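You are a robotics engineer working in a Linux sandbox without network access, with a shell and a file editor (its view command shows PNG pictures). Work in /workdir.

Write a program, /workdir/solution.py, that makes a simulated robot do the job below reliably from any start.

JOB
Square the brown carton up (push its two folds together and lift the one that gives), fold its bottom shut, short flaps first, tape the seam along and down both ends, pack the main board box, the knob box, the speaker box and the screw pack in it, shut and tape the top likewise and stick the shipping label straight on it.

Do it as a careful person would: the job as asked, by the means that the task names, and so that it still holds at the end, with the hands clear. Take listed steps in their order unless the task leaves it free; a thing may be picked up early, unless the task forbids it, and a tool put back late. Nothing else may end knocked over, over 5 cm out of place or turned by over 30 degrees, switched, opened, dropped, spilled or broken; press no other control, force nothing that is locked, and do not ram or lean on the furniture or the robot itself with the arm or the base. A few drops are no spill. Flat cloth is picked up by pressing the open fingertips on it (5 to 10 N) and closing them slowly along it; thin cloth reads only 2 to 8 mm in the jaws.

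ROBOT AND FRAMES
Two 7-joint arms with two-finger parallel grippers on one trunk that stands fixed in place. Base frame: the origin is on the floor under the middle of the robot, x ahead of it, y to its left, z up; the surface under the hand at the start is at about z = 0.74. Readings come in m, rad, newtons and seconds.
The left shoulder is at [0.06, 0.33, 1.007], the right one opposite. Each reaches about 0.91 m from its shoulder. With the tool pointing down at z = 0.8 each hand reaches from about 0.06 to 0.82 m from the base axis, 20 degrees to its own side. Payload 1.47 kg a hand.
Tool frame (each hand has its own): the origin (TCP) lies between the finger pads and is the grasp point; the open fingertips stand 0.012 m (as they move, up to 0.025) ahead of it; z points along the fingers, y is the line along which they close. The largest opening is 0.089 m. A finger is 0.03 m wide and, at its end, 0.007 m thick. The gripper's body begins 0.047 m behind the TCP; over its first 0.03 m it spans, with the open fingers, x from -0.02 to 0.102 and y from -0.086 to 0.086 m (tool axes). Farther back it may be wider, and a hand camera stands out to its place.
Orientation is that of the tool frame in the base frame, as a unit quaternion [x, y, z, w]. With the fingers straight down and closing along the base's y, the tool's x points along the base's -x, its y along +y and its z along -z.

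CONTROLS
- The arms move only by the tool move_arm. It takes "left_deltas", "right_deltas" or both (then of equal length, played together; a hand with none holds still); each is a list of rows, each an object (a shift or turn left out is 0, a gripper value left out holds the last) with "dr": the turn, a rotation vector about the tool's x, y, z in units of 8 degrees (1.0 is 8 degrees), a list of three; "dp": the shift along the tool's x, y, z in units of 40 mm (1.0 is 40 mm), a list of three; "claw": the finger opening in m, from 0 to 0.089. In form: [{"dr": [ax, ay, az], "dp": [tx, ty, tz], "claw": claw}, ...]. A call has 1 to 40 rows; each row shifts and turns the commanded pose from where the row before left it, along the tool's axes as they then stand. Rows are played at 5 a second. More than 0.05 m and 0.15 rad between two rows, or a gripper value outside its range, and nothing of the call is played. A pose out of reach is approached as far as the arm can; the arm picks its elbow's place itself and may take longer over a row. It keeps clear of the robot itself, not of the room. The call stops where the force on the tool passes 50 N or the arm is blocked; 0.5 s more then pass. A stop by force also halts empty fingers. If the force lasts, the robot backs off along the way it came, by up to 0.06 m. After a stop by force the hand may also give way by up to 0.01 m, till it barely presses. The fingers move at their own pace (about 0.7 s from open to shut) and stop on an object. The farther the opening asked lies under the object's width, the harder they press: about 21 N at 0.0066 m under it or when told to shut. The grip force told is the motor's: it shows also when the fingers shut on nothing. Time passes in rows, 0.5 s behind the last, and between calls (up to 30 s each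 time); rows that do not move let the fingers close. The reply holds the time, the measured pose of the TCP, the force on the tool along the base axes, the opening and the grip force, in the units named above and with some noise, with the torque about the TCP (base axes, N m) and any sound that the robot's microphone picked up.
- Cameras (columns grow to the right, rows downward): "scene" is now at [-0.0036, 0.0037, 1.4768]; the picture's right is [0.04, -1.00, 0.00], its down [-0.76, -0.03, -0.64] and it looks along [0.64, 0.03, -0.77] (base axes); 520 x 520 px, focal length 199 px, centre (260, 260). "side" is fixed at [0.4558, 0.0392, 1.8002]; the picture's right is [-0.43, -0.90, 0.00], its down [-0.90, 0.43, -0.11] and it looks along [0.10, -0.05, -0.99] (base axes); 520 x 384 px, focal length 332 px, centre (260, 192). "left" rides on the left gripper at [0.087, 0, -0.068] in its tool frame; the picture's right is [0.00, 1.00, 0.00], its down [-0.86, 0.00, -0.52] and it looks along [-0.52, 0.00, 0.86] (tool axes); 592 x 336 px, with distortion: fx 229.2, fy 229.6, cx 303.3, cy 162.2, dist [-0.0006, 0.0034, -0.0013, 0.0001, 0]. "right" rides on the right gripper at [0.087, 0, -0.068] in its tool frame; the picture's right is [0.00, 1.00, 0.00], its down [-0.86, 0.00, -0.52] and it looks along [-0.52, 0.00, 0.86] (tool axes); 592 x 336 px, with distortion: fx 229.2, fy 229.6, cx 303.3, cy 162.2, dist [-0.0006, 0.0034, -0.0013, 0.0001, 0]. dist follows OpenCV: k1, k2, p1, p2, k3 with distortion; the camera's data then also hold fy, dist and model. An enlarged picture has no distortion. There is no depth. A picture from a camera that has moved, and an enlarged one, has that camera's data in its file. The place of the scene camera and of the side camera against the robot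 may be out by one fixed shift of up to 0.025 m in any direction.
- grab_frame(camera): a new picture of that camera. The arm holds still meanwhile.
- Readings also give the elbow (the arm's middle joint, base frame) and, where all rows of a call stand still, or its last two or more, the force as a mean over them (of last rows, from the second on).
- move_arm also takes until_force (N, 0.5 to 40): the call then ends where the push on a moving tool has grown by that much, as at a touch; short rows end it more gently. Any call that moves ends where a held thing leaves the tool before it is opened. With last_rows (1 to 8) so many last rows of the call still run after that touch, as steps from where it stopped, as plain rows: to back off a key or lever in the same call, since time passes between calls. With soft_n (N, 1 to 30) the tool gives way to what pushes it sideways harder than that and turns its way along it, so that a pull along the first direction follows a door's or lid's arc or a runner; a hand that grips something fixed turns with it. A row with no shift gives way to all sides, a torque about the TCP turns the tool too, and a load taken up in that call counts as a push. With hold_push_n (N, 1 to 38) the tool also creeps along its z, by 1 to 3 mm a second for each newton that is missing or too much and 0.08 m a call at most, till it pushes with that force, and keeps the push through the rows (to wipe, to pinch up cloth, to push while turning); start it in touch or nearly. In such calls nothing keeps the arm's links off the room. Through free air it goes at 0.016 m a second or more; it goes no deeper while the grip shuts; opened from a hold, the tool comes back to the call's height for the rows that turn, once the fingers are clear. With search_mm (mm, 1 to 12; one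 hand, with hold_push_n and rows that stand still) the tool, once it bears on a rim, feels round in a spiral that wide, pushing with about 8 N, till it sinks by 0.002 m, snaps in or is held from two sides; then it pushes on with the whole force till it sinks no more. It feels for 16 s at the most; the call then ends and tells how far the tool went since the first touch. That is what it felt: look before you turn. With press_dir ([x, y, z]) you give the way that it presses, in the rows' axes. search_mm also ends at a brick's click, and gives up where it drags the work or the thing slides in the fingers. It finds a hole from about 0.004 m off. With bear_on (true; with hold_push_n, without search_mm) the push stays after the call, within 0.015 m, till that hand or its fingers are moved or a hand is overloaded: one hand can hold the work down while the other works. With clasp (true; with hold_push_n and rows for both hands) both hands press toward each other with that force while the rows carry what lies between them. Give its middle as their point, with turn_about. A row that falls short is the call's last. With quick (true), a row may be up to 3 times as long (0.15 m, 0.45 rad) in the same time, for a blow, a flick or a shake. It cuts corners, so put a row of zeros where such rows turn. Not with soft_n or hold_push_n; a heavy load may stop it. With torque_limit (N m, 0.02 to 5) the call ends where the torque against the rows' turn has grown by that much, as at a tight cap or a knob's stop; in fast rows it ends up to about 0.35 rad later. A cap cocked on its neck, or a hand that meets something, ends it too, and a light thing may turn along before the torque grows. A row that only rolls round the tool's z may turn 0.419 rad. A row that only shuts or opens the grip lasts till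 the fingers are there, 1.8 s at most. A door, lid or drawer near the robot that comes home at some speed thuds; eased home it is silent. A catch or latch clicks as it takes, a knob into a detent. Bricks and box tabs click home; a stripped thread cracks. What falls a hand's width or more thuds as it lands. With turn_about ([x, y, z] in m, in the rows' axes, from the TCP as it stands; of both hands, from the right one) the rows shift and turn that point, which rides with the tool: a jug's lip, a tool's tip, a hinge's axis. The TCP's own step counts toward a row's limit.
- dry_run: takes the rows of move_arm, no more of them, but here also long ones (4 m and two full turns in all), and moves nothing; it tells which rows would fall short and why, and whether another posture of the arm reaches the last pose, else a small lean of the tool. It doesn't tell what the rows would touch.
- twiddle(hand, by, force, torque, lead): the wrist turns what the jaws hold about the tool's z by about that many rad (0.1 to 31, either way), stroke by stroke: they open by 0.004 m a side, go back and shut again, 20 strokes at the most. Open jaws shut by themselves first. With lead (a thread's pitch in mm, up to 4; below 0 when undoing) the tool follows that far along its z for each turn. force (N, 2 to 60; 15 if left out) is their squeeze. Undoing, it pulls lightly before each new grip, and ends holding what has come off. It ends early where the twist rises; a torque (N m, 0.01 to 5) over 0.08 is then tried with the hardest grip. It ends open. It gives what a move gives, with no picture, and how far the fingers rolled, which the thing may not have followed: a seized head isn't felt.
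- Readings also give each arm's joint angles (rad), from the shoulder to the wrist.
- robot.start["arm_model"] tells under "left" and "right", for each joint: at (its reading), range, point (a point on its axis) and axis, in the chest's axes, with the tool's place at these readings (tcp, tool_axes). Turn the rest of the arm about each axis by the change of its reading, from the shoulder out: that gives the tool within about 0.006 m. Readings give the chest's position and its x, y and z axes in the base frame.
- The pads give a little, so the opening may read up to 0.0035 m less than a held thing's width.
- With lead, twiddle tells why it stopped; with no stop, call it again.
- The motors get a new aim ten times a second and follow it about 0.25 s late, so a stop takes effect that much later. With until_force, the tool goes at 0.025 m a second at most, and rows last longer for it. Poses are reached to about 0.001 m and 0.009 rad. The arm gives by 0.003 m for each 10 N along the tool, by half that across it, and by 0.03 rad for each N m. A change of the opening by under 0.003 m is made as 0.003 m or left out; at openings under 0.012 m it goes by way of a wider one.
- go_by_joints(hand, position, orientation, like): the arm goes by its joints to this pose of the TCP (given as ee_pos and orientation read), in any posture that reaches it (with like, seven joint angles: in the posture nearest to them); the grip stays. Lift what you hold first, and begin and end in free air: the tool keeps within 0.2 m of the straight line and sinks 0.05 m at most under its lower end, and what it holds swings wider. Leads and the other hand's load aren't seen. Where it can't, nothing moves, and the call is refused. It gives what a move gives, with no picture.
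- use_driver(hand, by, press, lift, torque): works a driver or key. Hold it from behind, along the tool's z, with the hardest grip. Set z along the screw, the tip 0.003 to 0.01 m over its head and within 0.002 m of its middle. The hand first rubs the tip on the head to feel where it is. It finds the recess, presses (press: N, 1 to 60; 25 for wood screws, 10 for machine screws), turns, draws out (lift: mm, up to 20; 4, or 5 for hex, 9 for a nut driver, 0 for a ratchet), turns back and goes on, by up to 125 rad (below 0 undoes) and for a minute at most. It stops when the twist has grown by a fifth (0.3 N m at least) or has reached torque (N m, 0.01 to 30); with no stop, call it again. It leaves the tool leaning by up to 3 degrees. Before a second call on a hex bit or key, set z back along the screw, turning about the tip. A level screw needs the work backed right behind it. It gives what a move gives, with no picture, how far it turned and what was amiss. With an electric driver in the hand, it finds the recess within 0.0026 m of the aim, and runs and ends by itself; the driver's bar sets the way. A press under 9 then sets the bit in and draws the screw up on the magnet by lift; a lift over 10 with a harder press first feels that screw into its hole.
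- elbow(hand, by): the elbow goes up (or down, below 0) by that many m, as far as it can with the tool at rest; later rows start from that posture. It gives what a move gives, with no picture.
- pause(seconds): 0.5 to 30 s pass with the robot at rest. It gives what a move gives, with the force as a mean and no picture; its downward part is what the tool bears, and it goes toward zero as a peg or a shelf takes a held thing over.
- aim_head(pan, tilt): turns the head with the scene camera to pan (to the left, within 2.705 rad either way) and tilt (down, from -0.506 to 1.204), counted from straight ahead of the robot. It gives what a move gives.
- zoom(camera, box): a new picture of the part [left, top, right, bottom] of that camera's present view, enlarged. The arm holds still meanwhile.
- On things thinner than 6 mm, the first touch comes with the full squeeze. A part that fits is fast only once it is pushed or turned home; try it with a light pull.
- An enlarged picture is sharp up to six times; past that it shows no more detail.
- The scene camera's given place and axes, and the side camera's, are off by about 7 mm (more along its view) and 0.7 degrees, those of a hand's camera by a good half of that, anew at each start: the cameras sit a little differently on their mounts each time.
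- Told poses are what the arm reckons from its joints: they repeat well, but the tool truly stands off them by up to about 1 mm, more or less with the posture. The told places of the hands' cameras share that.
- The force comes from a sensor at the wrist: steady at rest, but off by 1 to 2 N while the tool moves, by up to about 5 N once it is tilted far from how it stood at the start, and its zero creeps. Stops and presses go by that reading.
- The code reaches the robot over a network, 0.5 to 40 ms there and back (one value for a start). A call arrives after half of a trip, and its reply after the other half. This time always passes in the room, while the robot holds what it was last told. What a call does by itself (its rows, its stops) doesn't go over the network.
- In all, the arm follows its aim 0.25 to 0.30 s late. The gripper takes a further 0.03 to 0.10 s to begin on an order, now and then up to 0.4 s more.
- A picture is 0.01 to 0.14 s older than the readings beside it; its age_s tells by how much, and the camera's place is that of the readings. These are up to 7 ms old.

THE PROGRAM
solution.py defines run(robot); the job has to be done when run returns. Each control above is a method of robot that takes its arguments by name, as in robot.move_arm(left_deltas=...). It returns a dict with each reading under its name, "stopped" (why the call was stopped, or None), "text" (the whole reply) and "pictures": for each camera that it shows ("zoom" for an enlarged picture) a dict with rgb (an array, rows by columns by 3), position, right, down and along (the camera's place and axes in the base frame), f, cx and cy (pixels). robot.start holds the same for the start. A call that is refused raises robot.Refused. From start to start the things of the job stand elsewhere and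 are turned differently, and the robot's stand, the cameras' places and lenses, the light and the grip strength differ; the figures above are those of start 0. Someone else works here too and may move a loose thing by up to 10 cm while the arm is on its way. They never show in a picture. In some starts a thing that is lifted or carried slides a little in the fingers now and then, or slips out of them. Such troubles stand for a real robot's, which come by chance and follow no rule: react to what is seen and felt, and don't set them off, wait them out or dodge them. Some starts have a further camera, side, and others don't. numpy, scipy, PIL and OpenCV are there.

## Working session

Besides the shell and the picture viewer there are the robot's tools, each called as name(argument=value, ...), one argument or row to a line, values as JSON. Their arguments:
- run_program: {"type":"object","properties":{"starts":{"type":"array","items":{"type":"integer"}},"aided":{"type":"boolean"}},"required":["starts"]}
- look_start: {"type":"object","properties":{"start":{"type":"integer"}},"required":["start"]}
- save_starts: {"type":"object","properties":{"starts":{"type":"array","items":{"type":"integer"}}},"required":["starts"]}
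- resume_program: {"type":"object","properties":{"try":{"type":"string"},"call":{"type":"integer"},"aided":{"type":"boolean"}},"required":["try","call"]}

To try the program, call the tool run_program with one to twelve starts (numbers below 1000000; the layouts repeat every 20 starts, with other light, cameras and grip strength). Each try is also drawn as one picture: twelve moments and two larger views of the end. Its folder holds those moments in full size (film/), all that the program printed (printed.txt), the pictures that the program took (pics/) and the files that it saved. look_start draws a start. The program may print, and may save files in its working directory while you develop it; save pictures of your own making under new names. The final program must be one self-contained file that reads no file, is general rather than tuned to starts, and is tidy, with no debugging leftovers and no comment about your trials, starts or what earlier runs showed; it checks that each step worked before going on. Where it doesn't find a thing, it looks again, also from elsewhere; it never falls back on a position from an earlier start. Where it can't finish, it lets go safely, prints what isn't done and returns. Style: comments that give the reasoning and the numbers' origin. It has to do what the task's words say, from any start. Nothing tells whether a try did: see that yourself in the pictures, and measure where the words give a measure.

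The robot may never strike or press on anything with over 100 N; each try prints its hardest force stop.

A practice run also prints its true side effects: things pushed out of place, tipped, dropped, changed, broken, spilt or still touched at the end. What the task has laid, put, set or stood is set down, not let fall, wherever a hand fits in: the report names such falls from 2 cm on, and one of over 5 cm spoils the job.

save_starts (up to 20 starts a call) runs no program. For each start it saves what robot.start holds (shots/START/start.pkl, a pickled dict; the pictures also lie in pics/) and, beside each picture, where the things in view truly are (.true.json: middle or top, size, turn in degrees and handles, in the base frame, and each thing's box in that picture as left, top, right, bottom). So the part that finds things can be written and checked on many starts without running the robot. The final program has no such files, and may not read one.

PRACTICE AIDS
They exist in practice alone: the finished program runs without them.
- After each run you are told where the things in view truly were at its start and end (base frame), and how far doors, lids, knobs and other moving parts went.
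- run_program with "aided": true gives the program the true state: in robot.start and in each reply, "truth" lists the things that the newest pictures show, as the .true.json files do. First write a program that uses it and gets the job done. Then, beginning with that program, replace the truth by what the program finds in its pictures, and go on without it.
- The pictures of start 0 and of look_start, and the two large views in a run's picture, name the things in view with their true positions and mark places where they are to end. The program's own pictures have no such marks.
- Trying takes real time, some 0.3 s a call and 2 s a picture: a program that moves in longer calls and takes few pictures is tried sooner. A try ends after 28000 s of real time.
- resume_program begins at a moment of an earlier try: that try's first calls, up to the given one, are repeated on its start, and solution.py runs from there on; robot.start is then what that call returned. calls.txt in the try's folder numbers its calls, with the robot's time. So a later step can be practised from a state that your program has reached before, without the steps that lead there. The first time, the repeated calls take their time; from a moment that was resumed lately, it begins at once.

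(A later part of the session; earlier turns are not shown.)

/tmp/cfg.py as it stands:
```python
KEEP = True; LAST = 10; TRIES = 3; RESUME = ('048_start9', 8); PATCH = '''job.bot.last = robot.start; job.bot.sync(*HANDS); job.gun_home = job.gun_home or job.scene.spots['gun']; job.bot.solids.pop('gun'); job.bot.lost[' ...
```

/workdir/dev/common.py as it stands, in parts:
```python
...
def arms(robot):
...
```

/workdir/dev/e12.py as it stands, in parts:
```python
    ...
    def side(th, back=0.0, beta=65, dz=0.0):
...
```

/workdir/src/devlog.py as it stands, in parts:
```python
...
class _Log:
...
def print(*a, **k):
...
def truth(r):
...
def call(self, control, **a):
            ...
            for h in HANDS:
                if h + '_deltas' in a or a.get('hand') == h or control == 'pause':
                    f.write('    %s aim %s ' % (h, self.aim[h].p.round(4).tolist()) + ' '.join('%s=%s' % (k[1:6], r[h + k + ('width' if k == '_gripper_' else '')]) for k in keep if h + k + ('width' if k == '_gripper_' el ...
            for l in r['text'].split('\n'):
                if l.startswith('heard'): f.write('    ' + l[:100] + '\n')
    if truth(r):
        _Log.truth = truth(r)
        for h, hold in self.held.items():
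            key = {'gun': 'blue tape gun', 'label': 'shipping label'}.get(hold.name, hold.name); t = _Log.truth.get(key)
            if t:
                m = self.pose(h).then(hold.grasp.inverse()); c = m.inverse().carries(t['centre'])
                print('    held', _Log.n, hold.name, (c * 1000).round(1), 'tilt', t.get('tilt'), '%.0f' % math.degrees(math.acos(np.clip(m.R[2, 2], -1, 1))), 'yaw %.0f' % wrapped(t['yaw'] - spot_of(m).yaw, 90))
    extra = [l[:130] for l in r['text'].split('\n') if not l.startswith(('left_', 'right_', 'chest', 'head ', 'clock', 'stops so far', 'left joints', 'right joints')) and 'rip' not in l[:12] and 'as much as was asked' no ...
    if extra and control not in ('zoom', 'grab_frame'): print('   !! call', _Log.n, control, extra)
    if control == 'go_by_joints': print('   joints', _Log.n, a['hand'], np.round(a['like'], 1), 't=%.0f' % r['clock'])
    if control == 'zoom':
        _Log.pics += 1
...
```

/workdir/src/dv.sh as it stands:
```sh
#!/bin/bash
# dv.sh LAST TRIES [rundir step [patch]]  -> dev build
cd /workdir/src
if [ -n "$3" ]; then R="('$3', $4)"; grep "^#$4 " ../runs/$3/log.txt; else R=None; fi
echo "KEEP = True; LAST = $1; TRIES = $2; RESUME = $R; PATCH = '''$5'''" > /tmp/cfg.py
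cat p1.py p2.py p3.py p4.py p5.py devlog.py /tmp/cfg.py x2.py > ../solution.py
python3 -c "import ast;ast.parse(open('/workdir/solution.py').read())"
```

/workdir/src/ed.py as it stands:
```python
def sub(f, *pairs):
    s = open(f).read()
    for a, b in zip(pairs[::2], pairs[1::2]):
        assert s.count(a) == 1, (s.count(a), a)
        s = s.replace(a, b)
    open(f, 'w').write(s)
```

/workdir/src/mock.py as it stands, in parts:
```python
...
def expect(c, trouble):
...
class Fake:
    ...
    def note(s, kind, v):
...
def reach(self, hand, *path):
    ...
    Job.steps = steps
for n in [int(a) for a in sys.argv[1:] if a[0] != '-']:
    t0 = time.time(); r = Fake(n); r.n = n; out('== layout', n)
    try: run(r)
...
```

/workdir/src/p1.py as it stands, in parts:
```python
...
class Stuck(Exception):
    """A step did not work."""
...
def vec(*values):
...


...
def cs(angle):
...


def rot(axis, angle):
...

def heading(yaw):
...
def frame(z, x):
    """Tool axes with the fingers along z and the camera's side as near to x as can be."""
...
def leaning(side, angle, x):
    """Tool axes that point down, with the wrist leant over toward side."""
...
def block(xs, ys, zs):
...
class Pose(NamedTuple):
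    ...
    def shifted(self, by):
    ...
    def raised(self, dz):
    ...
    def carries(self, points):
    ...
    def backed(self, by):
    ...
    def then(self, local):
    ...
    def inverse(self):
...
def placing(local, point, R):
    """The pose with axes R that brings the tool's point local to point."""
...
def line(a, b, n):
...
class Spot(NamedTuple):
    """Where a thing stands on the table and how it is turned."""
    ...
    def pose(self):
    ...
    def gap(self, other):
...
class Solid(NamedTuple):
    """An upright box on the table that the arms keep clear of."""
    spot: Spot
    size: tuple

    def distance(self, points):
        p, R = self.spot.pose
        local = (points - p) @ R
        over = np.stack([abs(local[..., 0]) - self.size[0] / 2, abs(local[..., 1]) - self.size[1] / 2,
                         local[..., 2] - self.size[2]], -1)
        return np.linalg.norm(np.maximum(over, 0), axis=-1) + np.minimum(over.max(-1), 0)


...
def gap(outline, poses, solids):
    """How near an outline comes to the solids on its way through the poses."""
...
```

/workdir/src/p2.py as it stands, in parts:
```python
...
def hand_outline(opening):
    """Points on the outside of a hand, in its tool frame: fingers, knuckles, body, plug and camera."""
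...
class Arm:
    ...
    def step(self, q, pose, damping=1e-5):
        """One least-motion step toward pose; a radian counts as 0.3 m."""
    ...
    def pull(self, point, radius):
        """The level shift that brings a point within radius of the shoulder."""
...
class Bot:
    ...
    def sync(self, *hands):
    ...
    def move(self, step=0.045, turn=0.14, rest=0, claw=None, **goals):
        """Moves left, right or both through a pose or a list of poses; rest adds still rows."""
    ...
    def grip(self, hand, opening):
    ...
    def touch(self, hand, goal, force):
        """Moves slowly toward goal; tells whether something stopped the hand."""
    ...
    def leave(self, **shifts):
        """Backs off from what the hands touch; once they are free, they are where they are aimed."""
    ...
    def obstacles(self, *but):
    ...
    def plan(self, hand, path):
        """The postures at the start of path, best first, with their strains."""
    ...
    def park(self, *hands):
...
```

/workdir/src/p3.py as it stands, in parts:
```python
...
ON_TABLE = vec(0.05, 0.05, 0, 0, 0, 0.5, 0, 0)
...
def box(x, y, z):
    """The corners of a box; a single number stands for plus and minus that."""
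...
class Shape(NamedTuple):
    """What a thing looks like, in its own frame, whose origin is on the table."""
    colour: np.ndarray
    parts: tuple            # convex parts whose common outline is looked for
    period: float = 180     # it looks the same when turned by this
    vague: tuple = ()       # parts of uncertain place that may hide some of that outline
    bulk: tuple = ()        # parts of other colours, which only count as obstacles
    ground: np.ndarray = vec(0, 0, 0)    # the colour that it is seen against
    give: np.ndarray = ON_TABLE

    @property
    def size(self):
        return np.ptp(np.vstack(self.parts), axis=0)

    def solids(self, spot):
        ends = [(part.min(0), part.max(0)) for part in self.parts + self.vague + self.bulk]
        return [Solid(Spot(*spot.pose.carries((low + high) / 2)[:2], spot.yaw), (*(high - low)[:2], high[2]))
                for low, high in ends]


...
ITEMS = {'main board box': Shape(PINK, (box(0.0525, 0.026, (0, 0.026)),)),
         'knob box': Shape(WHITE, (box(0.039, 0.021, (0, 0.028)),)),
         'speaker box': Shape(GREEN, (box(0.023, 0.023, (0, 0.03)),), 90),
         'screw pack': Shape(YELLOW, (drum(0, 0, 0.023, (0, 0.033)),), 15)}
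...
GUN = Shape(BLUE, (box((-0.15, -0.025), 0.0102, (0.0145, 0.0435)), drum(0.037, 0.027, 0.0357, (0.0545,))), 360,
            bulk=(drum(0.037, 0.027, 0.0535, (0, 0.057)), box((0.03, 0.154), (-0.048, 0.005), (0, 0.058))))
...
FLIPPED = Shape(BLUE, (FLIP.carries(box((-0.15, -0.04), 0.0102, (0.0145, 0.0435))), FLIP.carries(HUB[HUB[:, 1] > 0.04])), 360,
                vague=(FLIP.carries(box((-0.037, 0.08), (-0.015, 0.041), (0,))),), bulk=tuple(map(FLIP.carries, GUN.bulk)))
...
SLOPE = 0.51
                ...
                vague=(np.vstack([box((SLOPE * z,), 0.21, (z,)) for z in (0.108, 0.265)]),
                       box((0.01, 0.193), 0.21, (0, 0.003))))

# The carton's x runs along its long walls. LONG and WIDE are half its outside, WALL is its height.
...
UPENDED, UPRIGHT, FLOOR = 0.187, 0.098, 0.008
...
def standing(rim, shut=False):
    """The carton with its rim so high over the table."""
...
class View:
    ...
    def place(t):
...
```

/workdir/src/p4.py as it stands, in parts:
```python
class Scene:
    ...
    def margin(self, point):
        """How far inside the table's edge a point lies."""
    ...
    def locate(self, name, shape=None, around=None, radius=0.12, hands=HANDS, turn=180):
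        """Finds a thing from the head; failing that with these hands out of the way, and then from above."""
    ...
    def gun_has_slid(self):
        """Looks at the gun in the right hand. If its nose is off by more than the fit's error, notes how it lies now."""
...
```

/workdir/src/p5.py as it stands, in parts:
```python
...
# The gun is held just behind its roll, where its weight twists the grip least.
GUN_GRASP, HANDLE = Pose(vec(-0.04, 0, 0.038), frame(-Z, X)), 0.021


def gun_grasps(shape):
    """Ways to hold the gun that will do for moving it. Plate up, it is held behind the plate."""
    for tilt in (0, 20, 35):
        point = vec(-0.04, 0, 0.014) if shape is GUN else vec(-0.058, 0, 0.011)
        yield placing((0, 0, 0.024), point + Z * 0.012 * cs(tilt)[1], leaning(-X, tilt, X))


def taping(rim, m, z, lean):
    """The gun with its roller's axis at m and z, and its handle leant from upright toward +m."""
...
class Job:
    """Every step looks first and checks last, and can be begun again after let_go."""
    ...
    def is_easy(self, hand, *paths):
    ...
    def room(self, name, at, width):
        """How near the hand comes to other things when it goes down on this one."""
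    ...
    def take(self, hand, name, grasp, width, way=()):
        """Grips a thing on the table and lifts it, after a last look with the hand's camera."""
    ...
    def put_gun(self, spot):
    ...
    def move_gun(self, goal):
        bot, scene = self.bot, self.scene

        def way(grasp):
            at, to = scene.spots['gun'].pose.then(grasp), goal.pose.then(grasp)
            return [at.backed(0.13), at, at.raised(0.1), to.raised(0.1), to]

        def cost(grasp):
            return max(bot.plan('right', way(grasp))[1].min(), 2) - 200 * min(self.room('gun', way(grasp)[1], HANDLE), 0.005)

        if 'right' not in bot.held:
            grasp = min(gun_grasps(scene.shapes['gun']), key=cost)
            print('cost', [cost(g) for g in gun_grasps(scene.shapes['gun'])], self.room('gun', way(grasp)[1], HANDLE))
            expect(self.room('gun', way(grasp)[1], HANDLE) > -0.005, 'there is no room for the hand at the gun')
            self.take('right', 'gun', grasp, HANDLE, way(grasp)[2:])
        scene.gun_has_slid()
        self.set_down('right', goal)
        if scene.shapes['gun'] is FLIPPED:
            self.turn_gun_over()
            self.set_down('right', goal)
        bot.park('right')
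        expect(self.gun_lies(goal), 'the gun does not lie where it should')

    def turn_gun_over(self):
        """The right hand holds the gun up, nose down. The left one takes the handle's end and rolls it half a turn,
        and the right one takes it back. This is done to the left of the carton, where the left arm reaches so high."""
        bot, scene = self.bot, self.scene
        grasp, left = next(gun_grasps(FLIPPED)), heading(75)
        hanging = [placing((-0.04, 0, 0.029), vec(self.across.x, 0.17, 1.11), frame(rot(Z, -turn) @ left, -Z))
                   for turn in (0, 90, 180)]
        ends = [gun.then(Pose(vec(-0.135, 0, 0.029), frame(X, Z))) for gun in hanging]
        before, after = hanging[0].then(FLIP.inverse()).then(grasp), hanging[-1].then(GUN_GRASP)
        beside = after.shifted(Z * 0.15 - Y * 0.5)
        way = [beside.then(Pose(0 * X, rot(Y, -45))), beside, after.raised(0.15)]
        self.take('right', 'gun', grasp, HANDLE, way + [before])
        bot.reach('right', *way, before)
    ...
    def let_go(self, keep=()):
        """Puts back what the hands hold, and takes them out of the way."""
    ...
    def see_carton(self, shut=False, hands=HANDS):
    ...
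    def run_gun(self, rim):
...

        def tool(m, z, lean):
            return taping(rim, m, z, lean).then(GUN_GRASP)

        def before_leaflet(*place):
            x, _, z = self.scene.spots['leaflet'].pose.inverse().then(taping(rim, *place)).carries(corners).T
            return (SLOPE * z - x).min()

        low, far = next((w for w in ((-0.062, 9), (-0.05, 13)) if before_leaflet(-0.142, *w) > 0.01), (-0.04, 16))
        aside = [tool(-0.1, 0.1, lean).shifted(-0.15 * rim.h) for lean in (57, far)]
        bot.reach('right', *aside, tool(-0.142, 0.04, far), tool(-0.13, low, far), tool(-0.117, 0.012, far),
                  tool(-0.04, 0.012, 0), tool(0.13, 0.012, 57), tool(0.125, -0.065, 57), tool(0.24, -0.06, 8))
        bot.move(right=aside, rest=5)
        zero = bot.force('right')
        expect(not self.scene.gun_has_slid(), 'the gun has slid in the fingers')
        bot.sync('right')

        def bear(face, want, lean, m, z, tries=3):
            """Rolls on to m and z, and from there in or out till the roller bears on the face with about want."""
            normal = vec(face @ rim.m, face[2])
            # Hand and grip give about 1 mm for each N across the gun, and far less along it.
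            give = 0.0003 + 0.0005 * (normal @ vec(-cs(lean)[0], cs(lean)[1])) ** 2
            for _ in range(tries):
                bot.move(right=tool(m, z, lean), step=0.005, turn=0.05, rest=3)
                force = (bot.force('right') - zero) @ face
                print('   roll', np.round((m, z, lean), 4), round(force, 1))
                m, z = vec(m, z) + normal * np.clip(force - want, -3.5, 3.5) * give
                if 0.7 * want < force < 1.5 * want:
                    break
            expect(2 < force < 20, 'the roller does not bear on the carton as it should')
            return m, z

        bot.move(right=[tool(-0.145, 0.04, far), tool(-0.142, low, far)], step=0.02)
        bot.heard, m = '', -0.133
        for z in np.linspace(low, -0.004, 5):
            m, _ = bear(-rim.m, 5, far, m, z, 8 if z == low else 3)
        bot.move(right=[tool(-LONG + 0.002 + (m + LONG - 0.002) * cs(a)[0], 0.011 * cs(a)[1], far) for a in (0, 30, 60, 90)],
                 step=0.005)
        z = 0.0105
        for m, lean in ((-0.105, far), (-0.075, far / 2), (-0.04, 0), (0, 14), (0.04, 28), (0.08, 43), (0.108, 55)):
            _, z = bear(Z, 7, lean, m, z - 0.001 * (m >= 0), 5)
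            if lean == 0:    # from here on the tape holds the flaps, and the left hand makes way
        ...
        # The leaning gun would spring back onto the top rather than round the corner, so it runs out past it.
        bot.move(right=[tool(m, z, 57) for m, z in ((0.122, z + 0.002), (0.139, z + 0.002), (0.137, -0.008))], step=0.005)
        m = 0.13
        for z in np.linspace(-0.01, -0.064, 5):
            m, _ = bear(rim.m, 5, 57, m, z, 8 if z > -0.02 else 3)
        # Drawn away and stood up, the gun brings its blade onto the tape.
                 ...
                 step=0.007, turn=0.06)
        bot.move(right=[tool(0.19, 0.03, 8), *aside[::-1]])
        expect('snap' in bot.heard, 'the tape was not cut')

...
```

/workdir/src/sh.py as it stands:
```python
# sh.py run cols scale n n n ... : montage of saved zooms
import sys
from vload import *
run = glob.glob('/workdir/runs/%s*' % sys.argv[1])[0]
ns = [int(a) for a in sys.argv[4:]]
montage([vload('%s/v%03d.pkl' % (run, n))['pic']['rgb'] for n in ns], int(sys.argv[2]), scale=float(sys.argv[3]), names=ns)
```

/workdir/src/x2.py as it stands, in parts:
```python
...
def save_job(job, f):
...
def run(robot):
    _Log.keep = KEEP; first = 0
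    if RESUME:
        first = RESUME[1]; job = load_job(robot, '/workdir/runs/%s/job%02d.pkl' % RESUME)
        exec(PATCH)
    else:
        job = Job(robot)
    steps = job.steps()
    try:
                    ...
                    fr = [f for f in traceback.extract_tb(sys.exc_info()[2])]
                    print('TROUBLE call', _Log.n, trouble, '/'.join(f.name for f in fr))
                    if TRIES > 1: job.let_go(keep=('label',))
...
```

```bash
cd /workdir/src; cp p5.py p5_v4.py; cp p1.py p1_v4.py; cp p3.py p3_v4.py; python3 - <<'E'
from ed import sub
sub('p1.py', '''    """An upright box on the table that the arms keep clear of."""
    spot: Spot
    size: tuple

    def distance(self, points):
        p, R = self.spot.pose
        local = (points - p) @ R
        over = np.stack([abs(local[..., 0]) - self.size[0] / 2, abs(local[..., 1]) - self.size[1] / 2,
                         local[..., 2] - self.size[2]], -1)
''', '''    """A box on the table that the arms keep clear of. It may slope toward its x."""
    spot: Spot
    size: tuple
    slope: float = 0

    def distance(self, points):
        p, R = self.spot.pose
        x, y, z = np.moveaxis((points - p) @ R, -1, 0)
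        over = np.stack([abs(x - self.slope * z) - self.size[0] / 2, abs(y) - self.size[1] / 2, z - self.size[2]], -1)
''')
sub('p3.py', '''    give: np.ndarray = ON_TABLE

''', '''    give: np.ndarray = ON_TABLE
    slope: float = 0

''', '''        ends = [(part.min(0), part.max(0)) for part in self.parts + self.vague + self.bulk]
        return [Solid(Spot(*spot.pose.carries((low + high) / 2)[:2], spot.yaw), (*(high - low)[:2], high[2]))
                for low, high in ends]
''', '''        upright = [part - self.slope * part[:, 2:] * X for part in self.parts + self.vague + self.bulk]
        return [Solid(Spot(*spot.pose.carries((low + high) / 2)[:2], spot.yaw), (*(high - low)[:2], high[2]), self.slope)
                for low, high in ((part.min(0), part.max(0)) for part in upright)]
''', '''                       box((0.01, 0.193), 0.21, (0, 0.003))))
''', '''                       box((0.01, 0.193), 0.21, (0, 0.003))),
                bulk=(np.vstack([box((SLOPE * z, SLOPE * z + 0.1), 0.21, (z,)) for z in (0, 0.265)]),), slope=SLOPE)
''')
sub('p5.py', '''        def before_leaflet(*place):
            x, _, z = self.scene.spots['leaflet'].pose.inverse().then(taping(rim, *place)).carries(corners).T
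            return (SLOPE * z - x).min()

        low, far = next((w for w in ((-0.062, 9), (-0.05, 13)) if before_leaflet(-0.142, *w) > 0.01), (-0.04, 16))
        aside = [tool(-0.1, 0.1, lean).shifted(-0.15 * rim.h) for lean in (57, far)]
        bot.reach('right', *aside, tool(-0.142, 0.04, far), tool(-0.13, low, far), tool(-0.117, 0.012, far),
                  tool(-0.04, 0.012, 0), tool(0.13, 0.012, 57), tool(0.125, -0.065, 57), tool(0.24, -0.06, 8))
        bot.move(right=aside, rest=5)
''', '''        low, far = next((w for w in ((-0.062, 9), (-0.05, 13))
                         if gap(corners, [taping(rim, -0.142, *w)], bot.solids['leaflet']) > 0.01), (-0.04, 16))
        # The gun is stood up low over the free part of the table, and comes in from the side.
        aside = [tool(-0.1, 0.045 - self.height, 57).shifted(-0.27 * rim.h), tool(-0.125, low, far).shifted(-0.2 * rim.h),
                 tool(-0.142, low, far).shifted(-0.14 * rim.h)]
        back = [tool(0.19, 0.03, 8), tool(0, 0.03, 30).shifted(-0.2 * rim.h), aside[0]]
        bot.reach('right', *aside, tool(-0.13, low, far), tool(-0.117, 0.012, far),
                  tool(-0.04, 0.012, 0), tool(0.13, 0.012, 57), tool(0.125, -0.065, 57), tool(0.24, -0.06, 8), *back)
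        bot.move(right=aside[1:], rest=5)
''', '''        bot.move(right=[tool(-0.145, 0.04, far), tool(-0.142, low, far)], step=0.02)
''', '''        bot.move(right=tool(-0.142, low, far), step=0.02)
''', '''        bot.move(right=[tool(0.19, 0.03, 8), *aside[::-1]])
''', '''        bot.move(right=back)
''')
# a quick mock of the taping alone
sub('mock.py', "for n in [int(a) for a in sys.argv[1:] if a[0] != '-']:\n", """if '-t' in sys.argv:
    def steps(self):
        def prep(height):
            self.height = height; self.scene.note('carton', standing(height), self.along)
            for k in ITEMS: self.bot.solids.pop(k, None)
        return [('look', self.look_round)] + [s for h in (UPENDED, UPRIGHT) for s in (('prep', lambda h=h: prep(h)), ('tape', self.tape), ('put', lambda: self.put_gun(self.gun_home)))]
    Job.steps = steps
for n in [int(a) for a in sys.argv[1:] if a[0] != '-']:
""")
E
OMP_NUM_THREADS=1 timeout 550 python3 mock.py -t 0 3 7 9 13 15 17 19 2>&1 | cut -c1-160;  grep -v -E "hand-hand 0.01[68]|strain right -2.[78]|is packed|  sim " /tmp/m1.txt | tail -n +17 | cut -c1-150
```

```text
== layout 0
   The carton is packed, taped and labelled.
   strain right -2.729 tape:612/run_gun:651
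   hand-hand 0.018 tape:612/run_gun:681/bear:664
   sim 403 s, 220 calls, 6 jumps, cpu 25
== layout 3
   The carton is packed, taped and labelled.
   strain right -2.801 tape:612/run_gun:651
   hand-hand 0.018 tape:612/run_gun:681/bear:664
   sim 401 s, 220 calls, 5 jumps, cpu 25
== layout 7
   The carton is packed, taped and labelled.
   strain right -2.732 tape:612/run_gun:651
   hand-hand 0.018 tape:612/run_gun:681/bear:664
   sim 404 s, 220 calls, 4 jumps, cpu 29
== layout 9
   The carton is packed, taped and labelled.
   strain right -2.722 tape:612/run_gun:651
   hand-hand 0.018 tape:612/run_gun:681/bear:664
   sim 402 s, 220 calls, 9 jumps, cpu 28
== layout 13
   The carton is packed, taped and labelled.
   strain right -2.753 tape:612/run_gun:651
   hand-hand 0.018 tape:612/run_gun:681/bear:664
   sim 399 s, 220 calls, 10 jumps, cpu 28
== layout 15
   The carton is packed, taped and labelled.
   strain right -2.745 tape:612/run_gun:651
   hand-hand 0.018 tape:612/run_gun:681/bear:664
   sim 405 s, 220 calls, 5 jumps, cpu 29
== layout 17
   The carton is packed, taped and labelled.
   strain right -2.735 tape:612/run_gun:651
   hand-hand 0.018 tape:612/run_gun:681/bear:664
   sim 399 s, 220 calls, 8 jumps, cpu 29
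== layout 19
   The carton is packed, taped and labelled.
   strain right -2.724 tape:612/run_gun:651
   hand-hand 0.018 tape:612/run_gun:681/bear:664
   sim 398 s, 220 calls, 7 jumps, cpu 28
   aside main board box [  0.56   0.01 -25.  ] -> [ 0.48  0.2  90.  ]
   aside knob box [  0.41  -0.02 266.  ] -> [ 0.56  0.28 90.  ]
== layout 7
   aside speaker box [  0.62   0.04 267.  ] -> [0.5  0.28 0.  ]
   load left label -0.001 make_room:329/move_aside:355/take:192
== layout 8
== layout 9
== layout 10
   aside main board box [  0.42   0.09 107.  ] -> [0.44 0.12 0.  ]
== layout 11
   aside main board box [ 0.4   0.02 87.  ] -> [0.5  0.26 0.  ]
   aside screw pack [  0.7   -0.11 224.  ] -> [0.38 0.26 0.  ]
```

```bash
cd /workdir/src; python3 - <<'E'
from ed import sub
sub('p5.py', '''def gun_grasps(shape):
    """Ways to hold the gun that will do for moving it. Plate up, it is held behind the plate."""
    for tilt in (0, 20, 35):
        point = vec(-0.04, 0, 0.014) if shape is GUN else vec(-0.058, 0, 0.011)
        yield placing((0, 0, 0.024), point + Z * 0.012 * cs(tilt)[1], leaning(-X, tilt, X))
''', '''FLIPPED_GRASP = Pose(vec(-0.058, 0, 0.035), frame(-Z, X))    # just behind the plate


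def handle_pinches():
    """Ways to hold the handle that will do for dragging, the straightest first."""
    for roll, tilt in sorted(block((0, 20, -20, 35, -35), (0, 25, -25, 45), (0,))[:, :2].tolist(), key=np.linalg.norm):
        for R in (rot(X, roll) @ leaning(-X, tilt, camera * X) for camera in (1, -1)):
            for x in (-0.065, -0.095, -0.125):
                pose = placing((0, 0, 0.01), vec(x, 0, 0.02), R)
                yield pose.raised(max(0.003 - pose.carries(hand_outline(0.042))[:, 2].min(), 0))
''',
'''GUN_GRASP, HANDLE = Pose(vec(-0.04, 0, 0.038), frame(-Z, X)), 0.021


''', '''GUN_GRASP, HANDLE = Pose(vec(-0.04, 0, 0.038), frame(-Z, X)), 0.021
''',
'''        def way(grasp):
            at, to = scene.spots['gun'].pose.then(grasp), goal.pose.then(grasp)
            return [at.backed(0.13), at, at.raised(0.1), to.raised(0.1), to]

        def cost(grasp):
            return max(bot.plan('right', way(grasp))[1].min(), 2) - 200 * min(self.room('gun', way(grasp)[1], HANDLE), 0.005)

        if 'right' not in bot.held:
            grasp = min(gun_grasps(scene.shapes['gun']), key=cost)
            print('cost', [cost(g) for g in gun_grasps(scene.shapes['gun'])], self.room('gun', way(grasp)[1], HANDLE))
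            expect(self.room('gun', way(grasp)[1], HANDLE) > -0.005, 'there is no room for the hand at the gun')
            self.take('right', 'gun', grasp, HANDLE, way(grasp)[2:])
        scene.gun_has_slid()
''', '''        if 'right' not in bot.held:
            for _ in range(2):
                if self.gun_room(scene.spots['gun']) < -0.012:
                    self.drag_gun()
            expect(self.gun_room(scene.spots['gun']) > -0.015, 'there is no room for the hand at the gun')
            self.take('right', 'gun', self.gun_grasp(), HANDLE, [goal.pose.then(self.gun_grasp()).raised(0.1)])
        scene.gun_has_slid()
''', '''    def turn_gun_over(self):
''', '''    def gun_grasp(self):
        return GUN_GRASP if self.scene.shapes['gun'] is GUN else FLIPPED_GRASP

    def gun_room(self, spot):
        """By how much the right hand would lack room or reach to take the gun from this spot with ease."""
        at = spot.pose.then(self.gun_grasp())
        return min(self.room('gun', at, HANDLE) - 0.012, 0) - np.linalg.norm(self.bot.arms['right'].pull(at.p, 0.685))

    def drag_gun(self):
        """Pinches the handle from wherever the hand fits, and slides the gun to a better place."""
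        bot, scene = self.bot, self.scene
        shape, spot, others = scene.shapes['gun'], scene.spots['gun'], bot.obstacles('gun')
        corners, hand = np.vstack(shape.parts + shape.bulk), hand_outline(0.042)
        least = min(gap(corners, [spot.pose], others) - 0.002, 0.01)
        ends = [Spot(*(spot.pose.p + heading(a) * far)[:2], spot.yaw + turn)
                for far in (0.04, 0.08, 0.12, 0.18) for turn in (0, 30, -30) for a in range(0, 360, 30)]
        ends = [end for end in ends if scene.margin(end) > 0.08 and gap(corners, [spot.pose, end.pose], others) > least]
        pinches = [pinch for pinch in handle_pinches() if gap(hand, [spot.pose.then(pinch)], bot.solids['gun'][1:]) > 0]
        for end in sorted(ends, key=lambda end: -self.gun_room(end))[:10]:
            for at, to in ((spot.pose.then(pinch), end.pose.then(pinch)) for pinch in pinches):
                way = [at.backed(0.1), at, to, to.backed(0.1)]
                if gap(hand, way, others) > 0.005 and self.is_easy('right', way):
                    print('drag', np.round(spot, 3), np.round(end, 3), self.gun_room(end), spot.pose.inverse().then(at))
                    bot.reach('right', *way)
                    bot.move(right=at.backed(0.05), claw=0.042, rest=3)
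                    bot.touch('right', at, 6)
                    bot.grip('right', 0)
                    bot.move(right=to, step=0.01, turn=0.06)
                    bot.grip('right', 0.042)
                    bot.sync('right')
                    bot.move(right=way[-1], step=0.02)
                    scene.note('gun', shape, end)
                    scene.fallen.add('gun')
                    bot.park('right')
                    return scene.locate('gun')
        raise Stuck('the gun cannot be got at')

    def turn_gun_over(self):
''', "grasp, left = next(gun_grasps(FLIPPED)), heading(75)", "grasp, left = FLIPPED_GRASP, heading(75)")
E
cat > drops.py <<'E'
# dev: drop the gun at chosen moments of the carry and recover it
def gun_truth(job):
    t = _Log.truth.get('blue tape gun'); return t and (t['centre'], t['yaw'], t.get('tilt'))
def attempt(job, step):
    for _ in range(3):
        try:
            step(); return True
        except (Stuck, job.bot.robot.Refused) as trouble:
            print('TROUBLE call', _Log.n, trouble, '/'.join(f.name for f in traceback.extract_tb(sys.exc_info()[2])), gun_truth(job))
            job.let_go()
def drop(job, k, share):
    bot, scene = job.bot, job.scene
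    rim = job.see_carton(); scene.locate('gun')
    def tool(m, z, lean): return taping(rim, m, z, lean).then(GUN_GRASP)
    job.take('right', 'gun', GUN_GRASP, HANDLE)
    low, far = -0.062, 9
    way = [bot.pose('right'), tool(-0.1, 0.045 - job.height, 57).shifted(-0.27 * rim.h), tool(-0.125, low, far).shifted(-0.2 * rim.h), tool(-0.142, low, far).shifted(-0.14 * rim.h), tool(-0.142, low, far)]
    end = line(way[k], way[k + 1], 10)[int(share * 10) - 1]
    bot.move(right=way[1:k + 1] + [end])
    bot.held.pop('right'); bot.lost['gun'] = bot.pose('right').then(GUN_GRASP.inverse())
    bot.grip('right', 0.06); bot.call('pause', seconds=1); bot.sync('right'); bot.leave(right=-0.05 * bot.pose('right').R[:, 2])
    job.let_go()
def drops(job, cases):
    for k, share in cases:
        save_job(job, 'job%02d.pkl' % (50 + cases.index((k, share)))); print('#%d drop' % (50 + cases.index((k, share))), k, share, 'call', _Log.n)
        if not attempt(job, lambda: drop(job, k, share)): return
        save_job(job, 'job%02d.pkl' % (70 + cases.index((k, share)))); print('#%d fell' % (70 + cases.index((k, share))), 'call', _Log.n, gun_truth(job))
        if not attempt(job, lambda: job.put_gun(job.gun_home)): return
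        print('RECOVERED', gun_truth(job))
E
sed -i 's/devlog.py \/tmp\/cfg.py/devlog.py drops.py \/tmp\/cfg.py/' dv.sh
sed -i 's/^        exec(PATCH)/        try: exec(PATCH)\n        except Exception: print(traceback.format_exc())/' x2.py
./dv.sh 8 3 049_start9 8 "job.scene.note('leaflet', LEAFLET, job.scene.spots['leaflet']); attempt(job, lambda: job.put_gun(job.gun_home)) and drops(job, [(0, .5), (0, 1), (1, .5), (1, 1), (2, 1), (0, .8), (3, .5)])"
```

```text
#8 tape the bottom: call 172 t=333 cpu=1
```

resume_program(
  try="049_start9",
  call=172,
  aided=true,
)

```text
start 9: the program ran to its end; ended at 335 s after 0 calls; force stops 0; side effects: sk gun is still touched; picture: runs/050_start9/film.png
truly, at the start (base frame, m): brown carton middle [0.461, -0.155, 0.742], turned -74.0 degrees; main board box middle [0.414, 0.068, 0.753], turned -162.0 degrees; brown carton inside top [0.42, -0.167, 0.833], turned -74.0 degrees; knob box middle [0.395, 0.207, 0.754], turned 44.0 degrees; speaker box middle [0.507, 0.119, 0.755], turned 10.0 degrees; screw pack middle [0.62, 0.224, 0.756], turned 134.0 degrees; shipping label middle [0.644, 0.073, 0.815], turned -115.0 degrees; brown carton left bottom flap middle [0.367, -0.156, 0.749], turned to 0.0 degrees (shut 90.0, open 0.0); brown carton front bottom flap middle [0.371, -0.181, 0.742], turned to 0.0 degrees (shut 90.0, open 0.0); brown carton left wall middle [0.454, -0.131, 0.749], turned to 2.0 degrees (shut 90.0, open 0.0); brown carton back bottom flap middle [0.42, -0.354, 0.752], turned to 0.0 degrees (shut 90.0, open 0.0); brown carton back wall middle [0.511, -0.328, 0.752], turned to 178.0 degrees (shut 90.0, open 0.0); brown carton left top flap middle [0.54, -0.106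, 0.749], turned to 0.0 degrees (shut 90.0, open 0.0); label feeder middle [0.668, 0.062, 0.777], turned -115.0 degrees; brown carton front top flap middle [0.551, -0.129, 0.742], turned to 0.0 degrees (shut 90.0, open 0.0); brown carton back top flap middle [0.601, -0.302, 0.752], turned to 0.0 degrees (shut 90.0, open 0.0)
truly, at the end (base frame, m): brown carton middle [0.448, -0.297, 0.879], turned -9.0 degrees; main board box middle [0.414, 0.068, 0.753], turned -162.0 degrees; brown carton inside top [0.462, -0.206, 0.921], turned -9.0 degrees; knob box middle [0.395, 0.207, 0.754], turned 44.0 degrees; speaker box middle [0.507, 0.119, 0.755], turned 10.0 degrees; screw pack middle [0.62, 0.224, 0.756], turned 134.0 degrees; shipping label middle [0.644, 0.073, 0.815], turned -115.0 degrees; blue tape gun middle [0.431, -0.378, 0.954], turned 0.0 degrees; brown carton front bottom flap middle [0.454, -0.261, 0.955], turned to 53.2 degrees (shut 90.0, open 0.0); brown carton left bottom flap middle [0.395, -0.197, 0.924], turned to 88.9 degrees (shut 90.0, open 0.0); brown carton left wall middle [0.35, -0.188, 0.879], turned to 88.0 degrees (shut 90.0, open 0.0); brown carton right bottom flap middle [0.536, -0.216, 0.924], turned to 88.9 degrees (shut 90.0, open 0.0); brown carton back bottom flap middle [0.477, -0.152, 0.955], turned to 53.1 degrees (shut 90.0, open 0.0); brown carton right wall middle [0.581, -0.224, 0.879], turned to 88.0 degrees (shut 90.0, open 0.0); brown carton left top flap middle [0.35, -0.188, 0.789], turned to -0.0 degrees (shut 90.0, open 0.0); brown carton back wall middle [0.482, -0.116, 0.879], turned to 92.0 degrees (shut 90.0, open 0.0)
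truly, parts that move: brown carton left bottom flap turns from 90 (shut) to 0 (open) degrees: 0 at the start, 0 to 90 on the way, 88.9 at the end; brown carton front bottom flap turns from 90 (shut) to 0 (open) degrees: 0 at the start, 0 to 90.3 on the way, 53.2 at the end; brown carton left wall turns from 90 (shut) to 0 (open) degrees: 2 at the start, 2 to 88 on the way, 88 at the end; brown carton back bottom flap turns from 90 (shut) to 0 (open) degrees: 0 at the start, 0 to 90.3 on the way, 53.1 at the end; brown carton back wall turns from 90 (shut) to 0 (open) degrees: 178 at the start, 92 to 178 on the way, 92 at the end; brown carton left top flap turns from 90 (shut) to 0 (open) degrees: 0 at the start, 0 to 0 on the way, -0 at the end; brown carton front top flap turns from 90 (shut) to 0 (open) degrees: 0 at the start, 0 to 0 on the way, 0 at the end; brown carton back top flap turns from 90 (shut) to 0 (open) degrees: 0 at the start, 0 to 0 on the way, 0 at the end
```

```bash
cd /workdir/runs; cat 050_start9/log.txt | tail -12 | cut -c1-200; wc -l 049_start9/calls.txt; sed -n '1,3p;159,174p' 049_start9/calls.txt; tail -5 050_start9/calls.txt
```

```text
    step(); return True
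    ~~~~^^
  File "<string>", line 1, in <lambda>
NameError: name 'job' is not defined. Did you mean: 'Job'?

Traceback (most recent call last):
  File "solution.py", line 1914, in run
    save_job(job, 'job%02d.pkl' % (done + 1))
                                   ^^^^
UnboundLocalError: cannot access local variable 'done' where it is not associated with a value

END call 172 t=333 cpu=1 ([0.499, -0.295, 0.879], -1.0, 90) bbf=53.2 fbf=53.2 ftf=1.2 lbf=88.9 ltf=-0.0 lw=88.0
226 049_start9/calls.txt
1 1.1 s aim_head
2 4.7 s go_by_joints
3 7.9 s go_by_joints
159 310.6 s pause
160 310.6 s zoom
161 312.4 s move_arm
162 318.3 s move_arm
163 319.3 s move_arm
164 320.4 s move_arm
165 321.6 s move_arm
166 324.6 s go_by_joints
167 326.0 s move_arm
168 327.0 s move_arm
169 327.7 s move_arm
170 331.7 s move_arm
171 332.5 s move_arm
172 333.2 s move_arm
173 333.3 s zoom
174 333.9 s zoom
168 328.9 s move_arm
169 329.6 s move_arm
170 333.6 s move_arm
171 334.4 s move_arm
172 335.2 s move_arm
```

View /workdir/runs/050_start9/film.png

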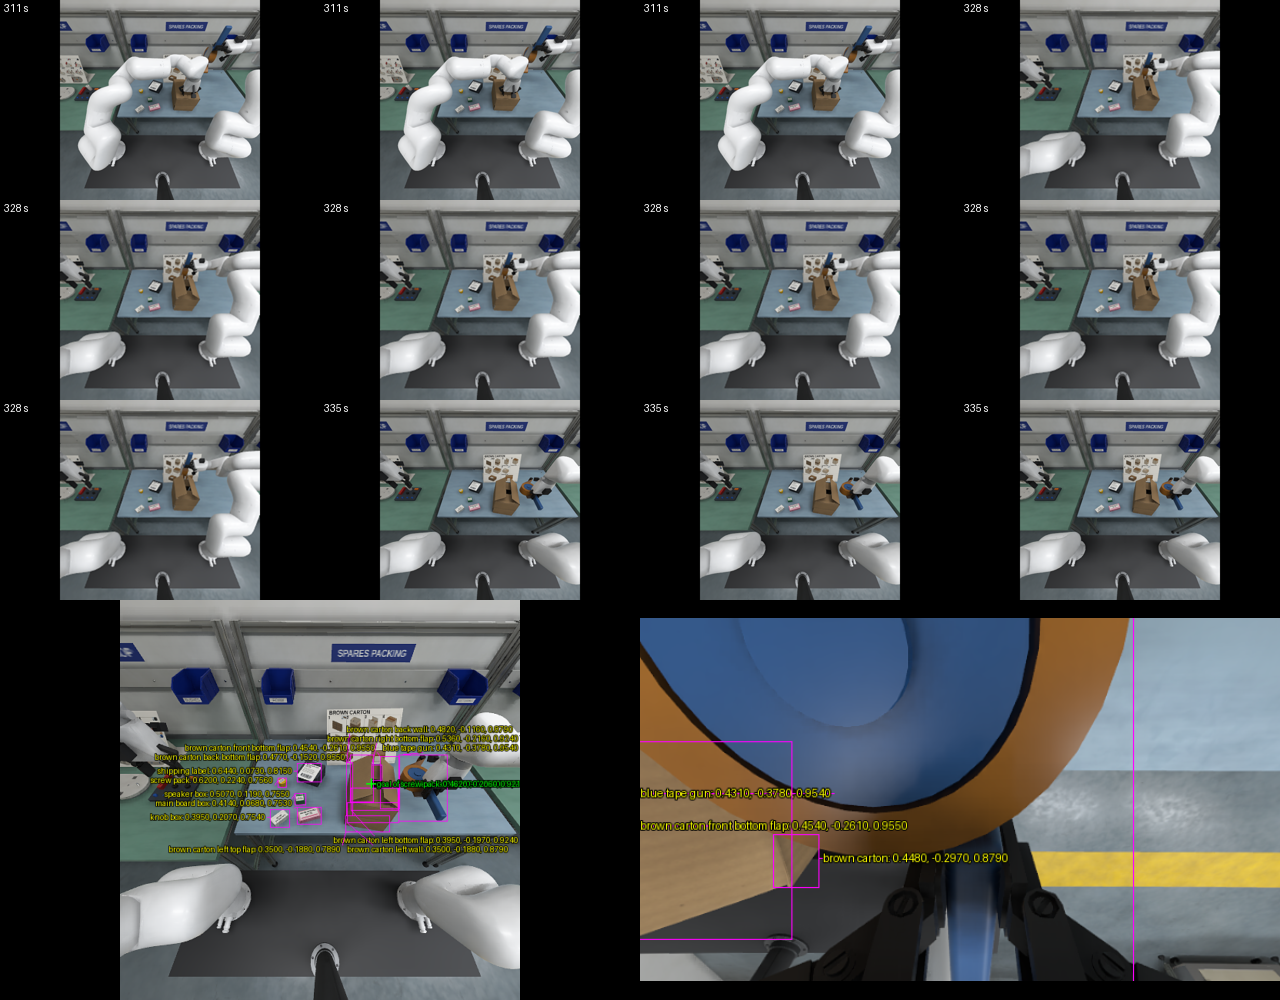

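```bash
cd /workdir/src; sed -i 's/try: exec(PATCH)/try: exec(PATCH, dict(globals(), job=job, robot=robot))/; s/^    steps = job.steps()/    steps = job.steps(); done = 98/' x2.py
./dv.sh 8 3 048_start9 8 "job.bot.last = robot.start; job.bot.sync(*HANDS); job.gun_home = job.gun_home or job.scene.spots['gun']; job.bot.solids.pop('gun'); job.bot.lost['gun'] = job.bot.pose('right').then(GUN_GRASP.inverse()); _Log.n = 161; print(job.bot.opening('right')); assert job.bot.opening('right') < 0.01; job.scene.note('leaflet', LEAFLET, job.scene.spots['leaflet']); job.let_go(); attempt(job, lambda: job.put_gun(job.gun_home)) and drops(job, [(0, .5), (0, 1), (1, .5), (1, 1), (2, 1), (0, .8), (3, .5)])"
```

```text
#8 tape the bottom: call 137 t=266 cpu=30
```

resume_program(
  try="048_start9",
  call=161,
  aided=true,
)

```text
start 9: the program ran to its end; ended at 314 s after 0 calls; force stops 0; side effects: sk carton back bottom is still touched; sk carton front bottom is still touched; sk gun is still touched; picture: runs/051_start9/film.png
truly, at the start (base frame, m): brown carton middle [0.461, -0.155, 0.742], turned -74.0 degrees; main board box middle [0.414, 0.068, 0.753], turned -162.0 degrees; brown carton inside top [0.42, -0.167, 0.833], turned -74.0 degrees; knob box middle [0.395, 0.207, 0.754], turned 44.0 degrees; speaker box middle [0.507, 0.119, 0.755], turned 10.0 degrees; screw pack middle [0.62, 0.224, 0.756], turned 134.0 degrees; shipping label middle [0.644, 0.073, 0.815], turned -115.0 degrees; brown carton left bottom flap middle [0.367, -0.156, 0.749], turned to 0.0 degrees (shut 90.0, open 0.0); brown carton front bottom flap middle [0.371, -0.181, 0.742], turned to 0.0 degrees (shut 90.0, open 0.0); brown carton left wall middle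 [0.454, -0.131, 0.749], turned to 2.0 degrees (shut 90.0, open 0.0); brown carton back bottom flap middle [0.42, -0.354, 0.752], turned to 0.0 degrees (shut 90.0, open 0.0); brown carton back wall middle [0.511, -0.328, 0.752], turned to 178.0 degrees (shut 90.0, open 0.0); brown carton left top flap middle [0.54, -0.106, 0.749], turned to 0.0 degrees (shut 90.0, open 0.0); label feeder middle [0.668, 0.062, 0.777], turned -115.0 degrees; brown carton front top flap middle [0.551, -0.129, 0.742], turned to 0.0 degrees (shut 90.0, open 0.0); brown carton back top flap middle [0.601, -0.302, 0.752], turned to 0.0 degrees (shut 90.0, open 0.0)
truly, at the end (base frame, m): brown carton middle [0.499, -0.297, 0.879], turned 0.0 degrees; main board box middle [0.414, 0.068, 0.753], turned -162.0 degrees; brown carton inside top [0.5, -0.205, 0.921], turned 0.0 degrees; knob box middle [0.395, 0.207, 0.754], turned 44.0 degrees; speaker box middle [0.507, 0.119, 0.755], turned 10.0 degrees; screw pack middle [0.62, 0.224, 0.756], turned 134.0 degrees; shipping label middle [0.644, 0.073, 0.815], turned -115.0 degrees; brown carton left bottom flap middle [0.432, -0.206, 0.923], turned to 90.0 degrees (shut 90.0, open 0.0); blue tape gun middle [0.677, -0.21, 1.009], turned 4.0 degrees; brown carton left wall middle [0.386, -0.204, 0.879], turned to 87.9 degrees (shut 90.0, open 0.0); brown carton front bottom flap middle [0.499, -0.251, 0.927], turned to 90.3 degrees (shut 90.0, open 0.0); brown carton back bottom flap middle [0.506, -0.159, 0.927], turned to 90.3 degrees (shut 90.0, open 0.0); brown carton back wall middle [0.507, -0.114, 0.879], turned to 92.1 degrees (shut 90.0, open 0.0); brown carton right bottom flap middle [0.574, -0.204, 0.923], turned to 90.0 degrees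 (shut 90.0, open 0.0); brown carton left top flap middle [0.386, -0.204, 0.789], turned to -0.0 degrees (shut 90.0, open 0.0); brown carton right wall middle [0.62, -0.206, 0.879], turned to 87.9 degrees (shut 90.0, open 0.0)
truly, parts that move: brown carton left bottom flap turns from 90 (shut) to 0 (open) degrees: 0 at the start, 0 to 90 on the way, 90 at the end; brown carton front bottom flap turns from 90 (shut) to 0 (open) degrees: 0 at the start, 0 to 90.3 on the way, 90.3 at the end; brown carton left wall turns from 90 (shut) to 0 (open) degrees: 2 at the start, 2 to 87.9 on the way, 87.9 at the end; brown carton back bottom flap turns from 90 (shut) to 0 (open) degrees: 0 at the start, 0 to 90.3 on the way, 90.3 at the end; brown carton back wall turns from 90 (shut) to 0 (open) degrees: 178 at the start, 92.1 to 178 on the way, 92.1 at the end; brown carton left top flap turns from 90 (shut) to 0 (open) degrees: 0 at the start, 0 to 0 on the way, -0 at the end; brown carton front top flap turns from 90 (shut) to 0 (open) degrees: 0 at the start, 0 to 0 on the way, 0 at the end; brown carton back top flap turns from 90 (shut) to 0 (open) degrees: 0 at the start, 0 to 0 on the way, 0 at the end
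```

```bash
cd /workdir/src
./dv.sh 8 3 048_start9 8 "job.scene.note('leaflet', LEAFLET, job.scene.spots['leaflet']); drops(job, [(0, .5), (0, 1), (1, .5), (1, 1), (2, 1), (0, .8), (3, .5)])"
```

```text
#8 tape the bottom: call 137 t=266 cpu=30
```

resume_program(
  try="048_start9",
  call=137,
  aided=true,
)

```text
start 9: the program ran to its end; ended at 534 s after 174 calls; force stops 0; side effects: none; picture: runs/052_start9/film.png
truly, at the start (base frame, m): brown carton middle [0.461, -0.155, 0.742], turned -74.0 degrees; main board box middle [0.414, 0.068, 0.753], turned -162.0 degrees; brown carton inside top [0.42, -0.167, 0.833], turned -74.0 degrees; knob box middle [0.395, 0.207, 0.754], turned 44.0 degrees; speaker box middle [0.507, 0.119, 0.755], turned 10.0 degrees; screw pack middle [0.62, 0.224, 0.756], turned 134.0 degrees; shipping label middle [0.644, 0.073, 0.815], turned -115.0 degrees; brown carton left bottom flap middle [0.367, -0.156, 0.749], turned to 0.0 degrees (shut 90.0, open 0.0); brown carton front bottom flap middle [0.371, -0.181, 0.742], turned to 0.0 degrees (shut 90.0, open 0.0); brown carton left wall middle [0.454, -0.131, 0.749], turned to 2.0 degrees (shut 90.0, open 0.0); brown carton back bottom flap middle [0.42, -0.354, 0.752], turned to 0.0 degrees (shut 90.0, open 0.0); brown carton back wall middle [0.511, -0.328, 0.752], turned to 178.0 degrees (shut 90.0, open 0.0); brown carton left top flap middle [0.54, -0.106, 0.749], turned to 0.0 degrees (shut 90.0, open 0.0); label feeder middle [0.668, 0.062, 0.777], turned -115.0 degrees; brown carton front top flap middle [0.551, -0.129, 0.742], turned to 0.0 degrees (shut 90.0, open 0.0); brown carton back top flap middle [0.601, -0.302, 0.752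], turned to 0.0 degrees (shut 90.0, open 0.0)
truly, at the end (base frame, m): brown carton middle [0.499, -0.295, 0.879], turned 0.0 degrees; main board box middle [0.414, 0.068, 0.753], turned -162.0 degrees; brown carton inside top [0.5, -0.203, 0.921], turned 0.0 degrees; knob box middle [0.395, 0.207, 0.754], turned 44.0 degrees; speaker box middle [0.507, 0.119, 0.755], turned 10.0 degrees; screw pack middle [0.62, 0.224, 0.756], turned 134.0 degrees; shipping label middle [0.644, 0.073, 0.815], turned -115.0 degrees; brown carton front bottom flap middle [0.499, -0.259, 0.955], turned to 52.3 degrees (shut 90.0, open 0.0); brown carton left bottom flap middle [0.432, -0.204, 0.924], turned to 88.9 degrees (shut 90.0, open 0.0); brown carton left wall middle [0.386, -0.202, 0.879], turned to 87.9 degrees (shut 90.0, open 0.0); blue tape gun middle [0.539, -0.552, 0.827], turned -56.0 degrees; brown carton back bottom flap middle [0.506, -0.148, 0.955], turned to 53.2 degrees (shut 90.0, open 0.0); brown carton front top flap middle [0.499, -0.294, 0.785], turned to 0.7 degrees (shut 90.0, open 0.0); brown carton right bottom flap middle [0.574, -0.202, 0.924], turned to 89.0 degrees (shut 90.0, open 0.0); brown carton left top flap middle [0.386, -0.202, 0.789], turned to -0.0 degrees (shut 90.0, open 0.0)
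truly, parts that move: brown carton left bottom flap turns from 90 (shut) to 0 (open) degrees: 0 at the start, 0 to 111.6 on the way, 88.9 at the end; brown carton front bottom flap turns from 90 (shut) to 0 (open) degrees: 0 at the start, 0 to 90.3 on the way, 52.3 at the end; brown carton left wall turns from 90 (shut) to 0 (open) degrees: 2 at the start, 2 to 135 on the way, 87.9 at the end; brown carton back bottom flap turns from 90 (shut) to 0 (open) degrees: 0 at the start, 0 to 90.3 on the way, 53.2 at the end; brown carton back wall turns from 90 (shut) to 0 (open) degrees: 178 at the start, 45 to 178 on the way, 92.1 at the end; brown carton left top flap turns from 90 (shut) to 0 (open) degrees: 0 at the start, 0 to 0 on the way, -0 at the end; brown carton front top flap turns from 90 (shut) to 0 (open) degrees: 0 at the start, 0 to 4.1 on the way, 0.7 at the end; brown carton back top flap turns from 90 (shut) to 0 (open) degrees: 0 at the start, -1.6 to 1.4 on the way, 1.4 at the end
```

```bash
cd /workdir/src; grep -v -E "held|look [0-9]+ carton" ../runs/052_start9/log.txt | cut -c1-190 | head -60
```

```text
#50 drop 0 0.5 call 137
  look 139 gun scene [ 0.586 -0.524 18.316] 0.97  
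  look 145 gun right [ 0.588 -0.522 18.116] 0.77 err -1.8 -1.4 -0.9 
   joints 157 left [-0.  -0.5 -0.3  2.1 -0.2  1.5 -0.3] t=300
#70 fell call 163 ([0.497, -0.449, 0.769], -4.0, 0)
  look 164 gun scene [ 0.493 -0.468 -4.679] 0.34 err -2.8 -1.6 -0.7 
  look 168 gun right [ 0.495 -0.466 -4.804] 0.42 err -0.9 -0.4 -0.8 
  look 174 gun right [ 0.495 -0.468 -5.011] 0.92 err -1.2 -1.6 -1.0 
in hand (array([-0. , -0.3, -0.5]), array([ 1.3,  0.4, -1.1])) 0.850828729281768 0.004270982982779902
  look 187 gun scene [ 0.584 -0.525 17.759] 0.97 err -3.0 -2.6 -0.2 
RECOVERED ([0.582, -0.506, 0.769], 18.0, 0)
#51 drop 0 1 call 187
  look 189 gun scene [ 0.584 -0.525 17.752] 0.97 err -3.0 -2.6 -0.2 
  look 194 gun right [ 0.586 -0.524 17.603] 0.78 err -1.0 -1.3 -0.4 
TROUBLE call 199 the gun slipped out of the fingers attempt/<lambda>/drop/move/play/call/call ([0.583, -0.508, 0.869], 18.0, 0)
  look 208 gun scene [ 0.567 -0.461 -2.419] 0.51 err -2.7 -2.0 -0.4 
  look 212 gun right [ 0.568 -0.459 -2.485] 0.40 err -1.4 -0.0 -0.5 
  look 218 gun right [ 0.568 -0.46  -2.73 ] 0.93 err -1.7 -1.0 -0.7 
#71 fell call 233 ([0.539, -0.552, 0.827], -56.0, 90)
  look 234 gun scene NONE 0.00  
  look 235 gun scene NONE 0.41  
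  look 239 gun right NONE 0.23  
  look 244 gun right NONE 0.00  
  look 249 gun right NONE 0.31  
  look 254 gun right NONE 0.20  
TROUBLE call 255 the gun is not to be seen attempt/<lambda>/put_gun/gun_lies/locate/expect ([0.539, -0.552, 0.827], -56.0, 90)
  look 260 gun scene NONE 0.00  
  look 261 gun scene NONE 0.38  
  look 265 gun right NONE 0.24  
  look 270 gun right NONE 0.00  
   joints 271 right [-0.1 -0.5 -0.3  2.1 -0.1  1.5 -0.3] t=476
  look 275 gun right NONE 0.32  
  look 280 gun right NONE 0.18  
TROUBLE call 281 the gun is not to be seen attempt/<lambda>/put_gun/gun_lies/locate/expect ([0.539, -0.552, 0.827], -56.0, 90)
  look 286 gun scene NONE 0.00  
  look 287 gun scene NONE 0.41  
  look 291 gun right NONE 0.20  
  look 296 gun right NONE 0.00  
  look 301 gun right NONE 0.31  
  look 306 gun right NONE 0.19  
TROUBLE call 307 the gun is not to be seen attempt/<lambda>/put_gun/gun_lies/locate/expect ([0.539, -0.552, 0.827], -56.0, 90)
END call 311 t=534 cpu=46 ([0.499, -0.295, 0.879], 0.0, 90) bbf=53.2 fbf=52.3 ftf=0.7 lbf=88.9 ltf=-0.0 lw=87.9
```

```bash
cd /workdir/src; python3 sh.py 052_start9 2 1 234 239 249 254
```

```text
(no output)
```

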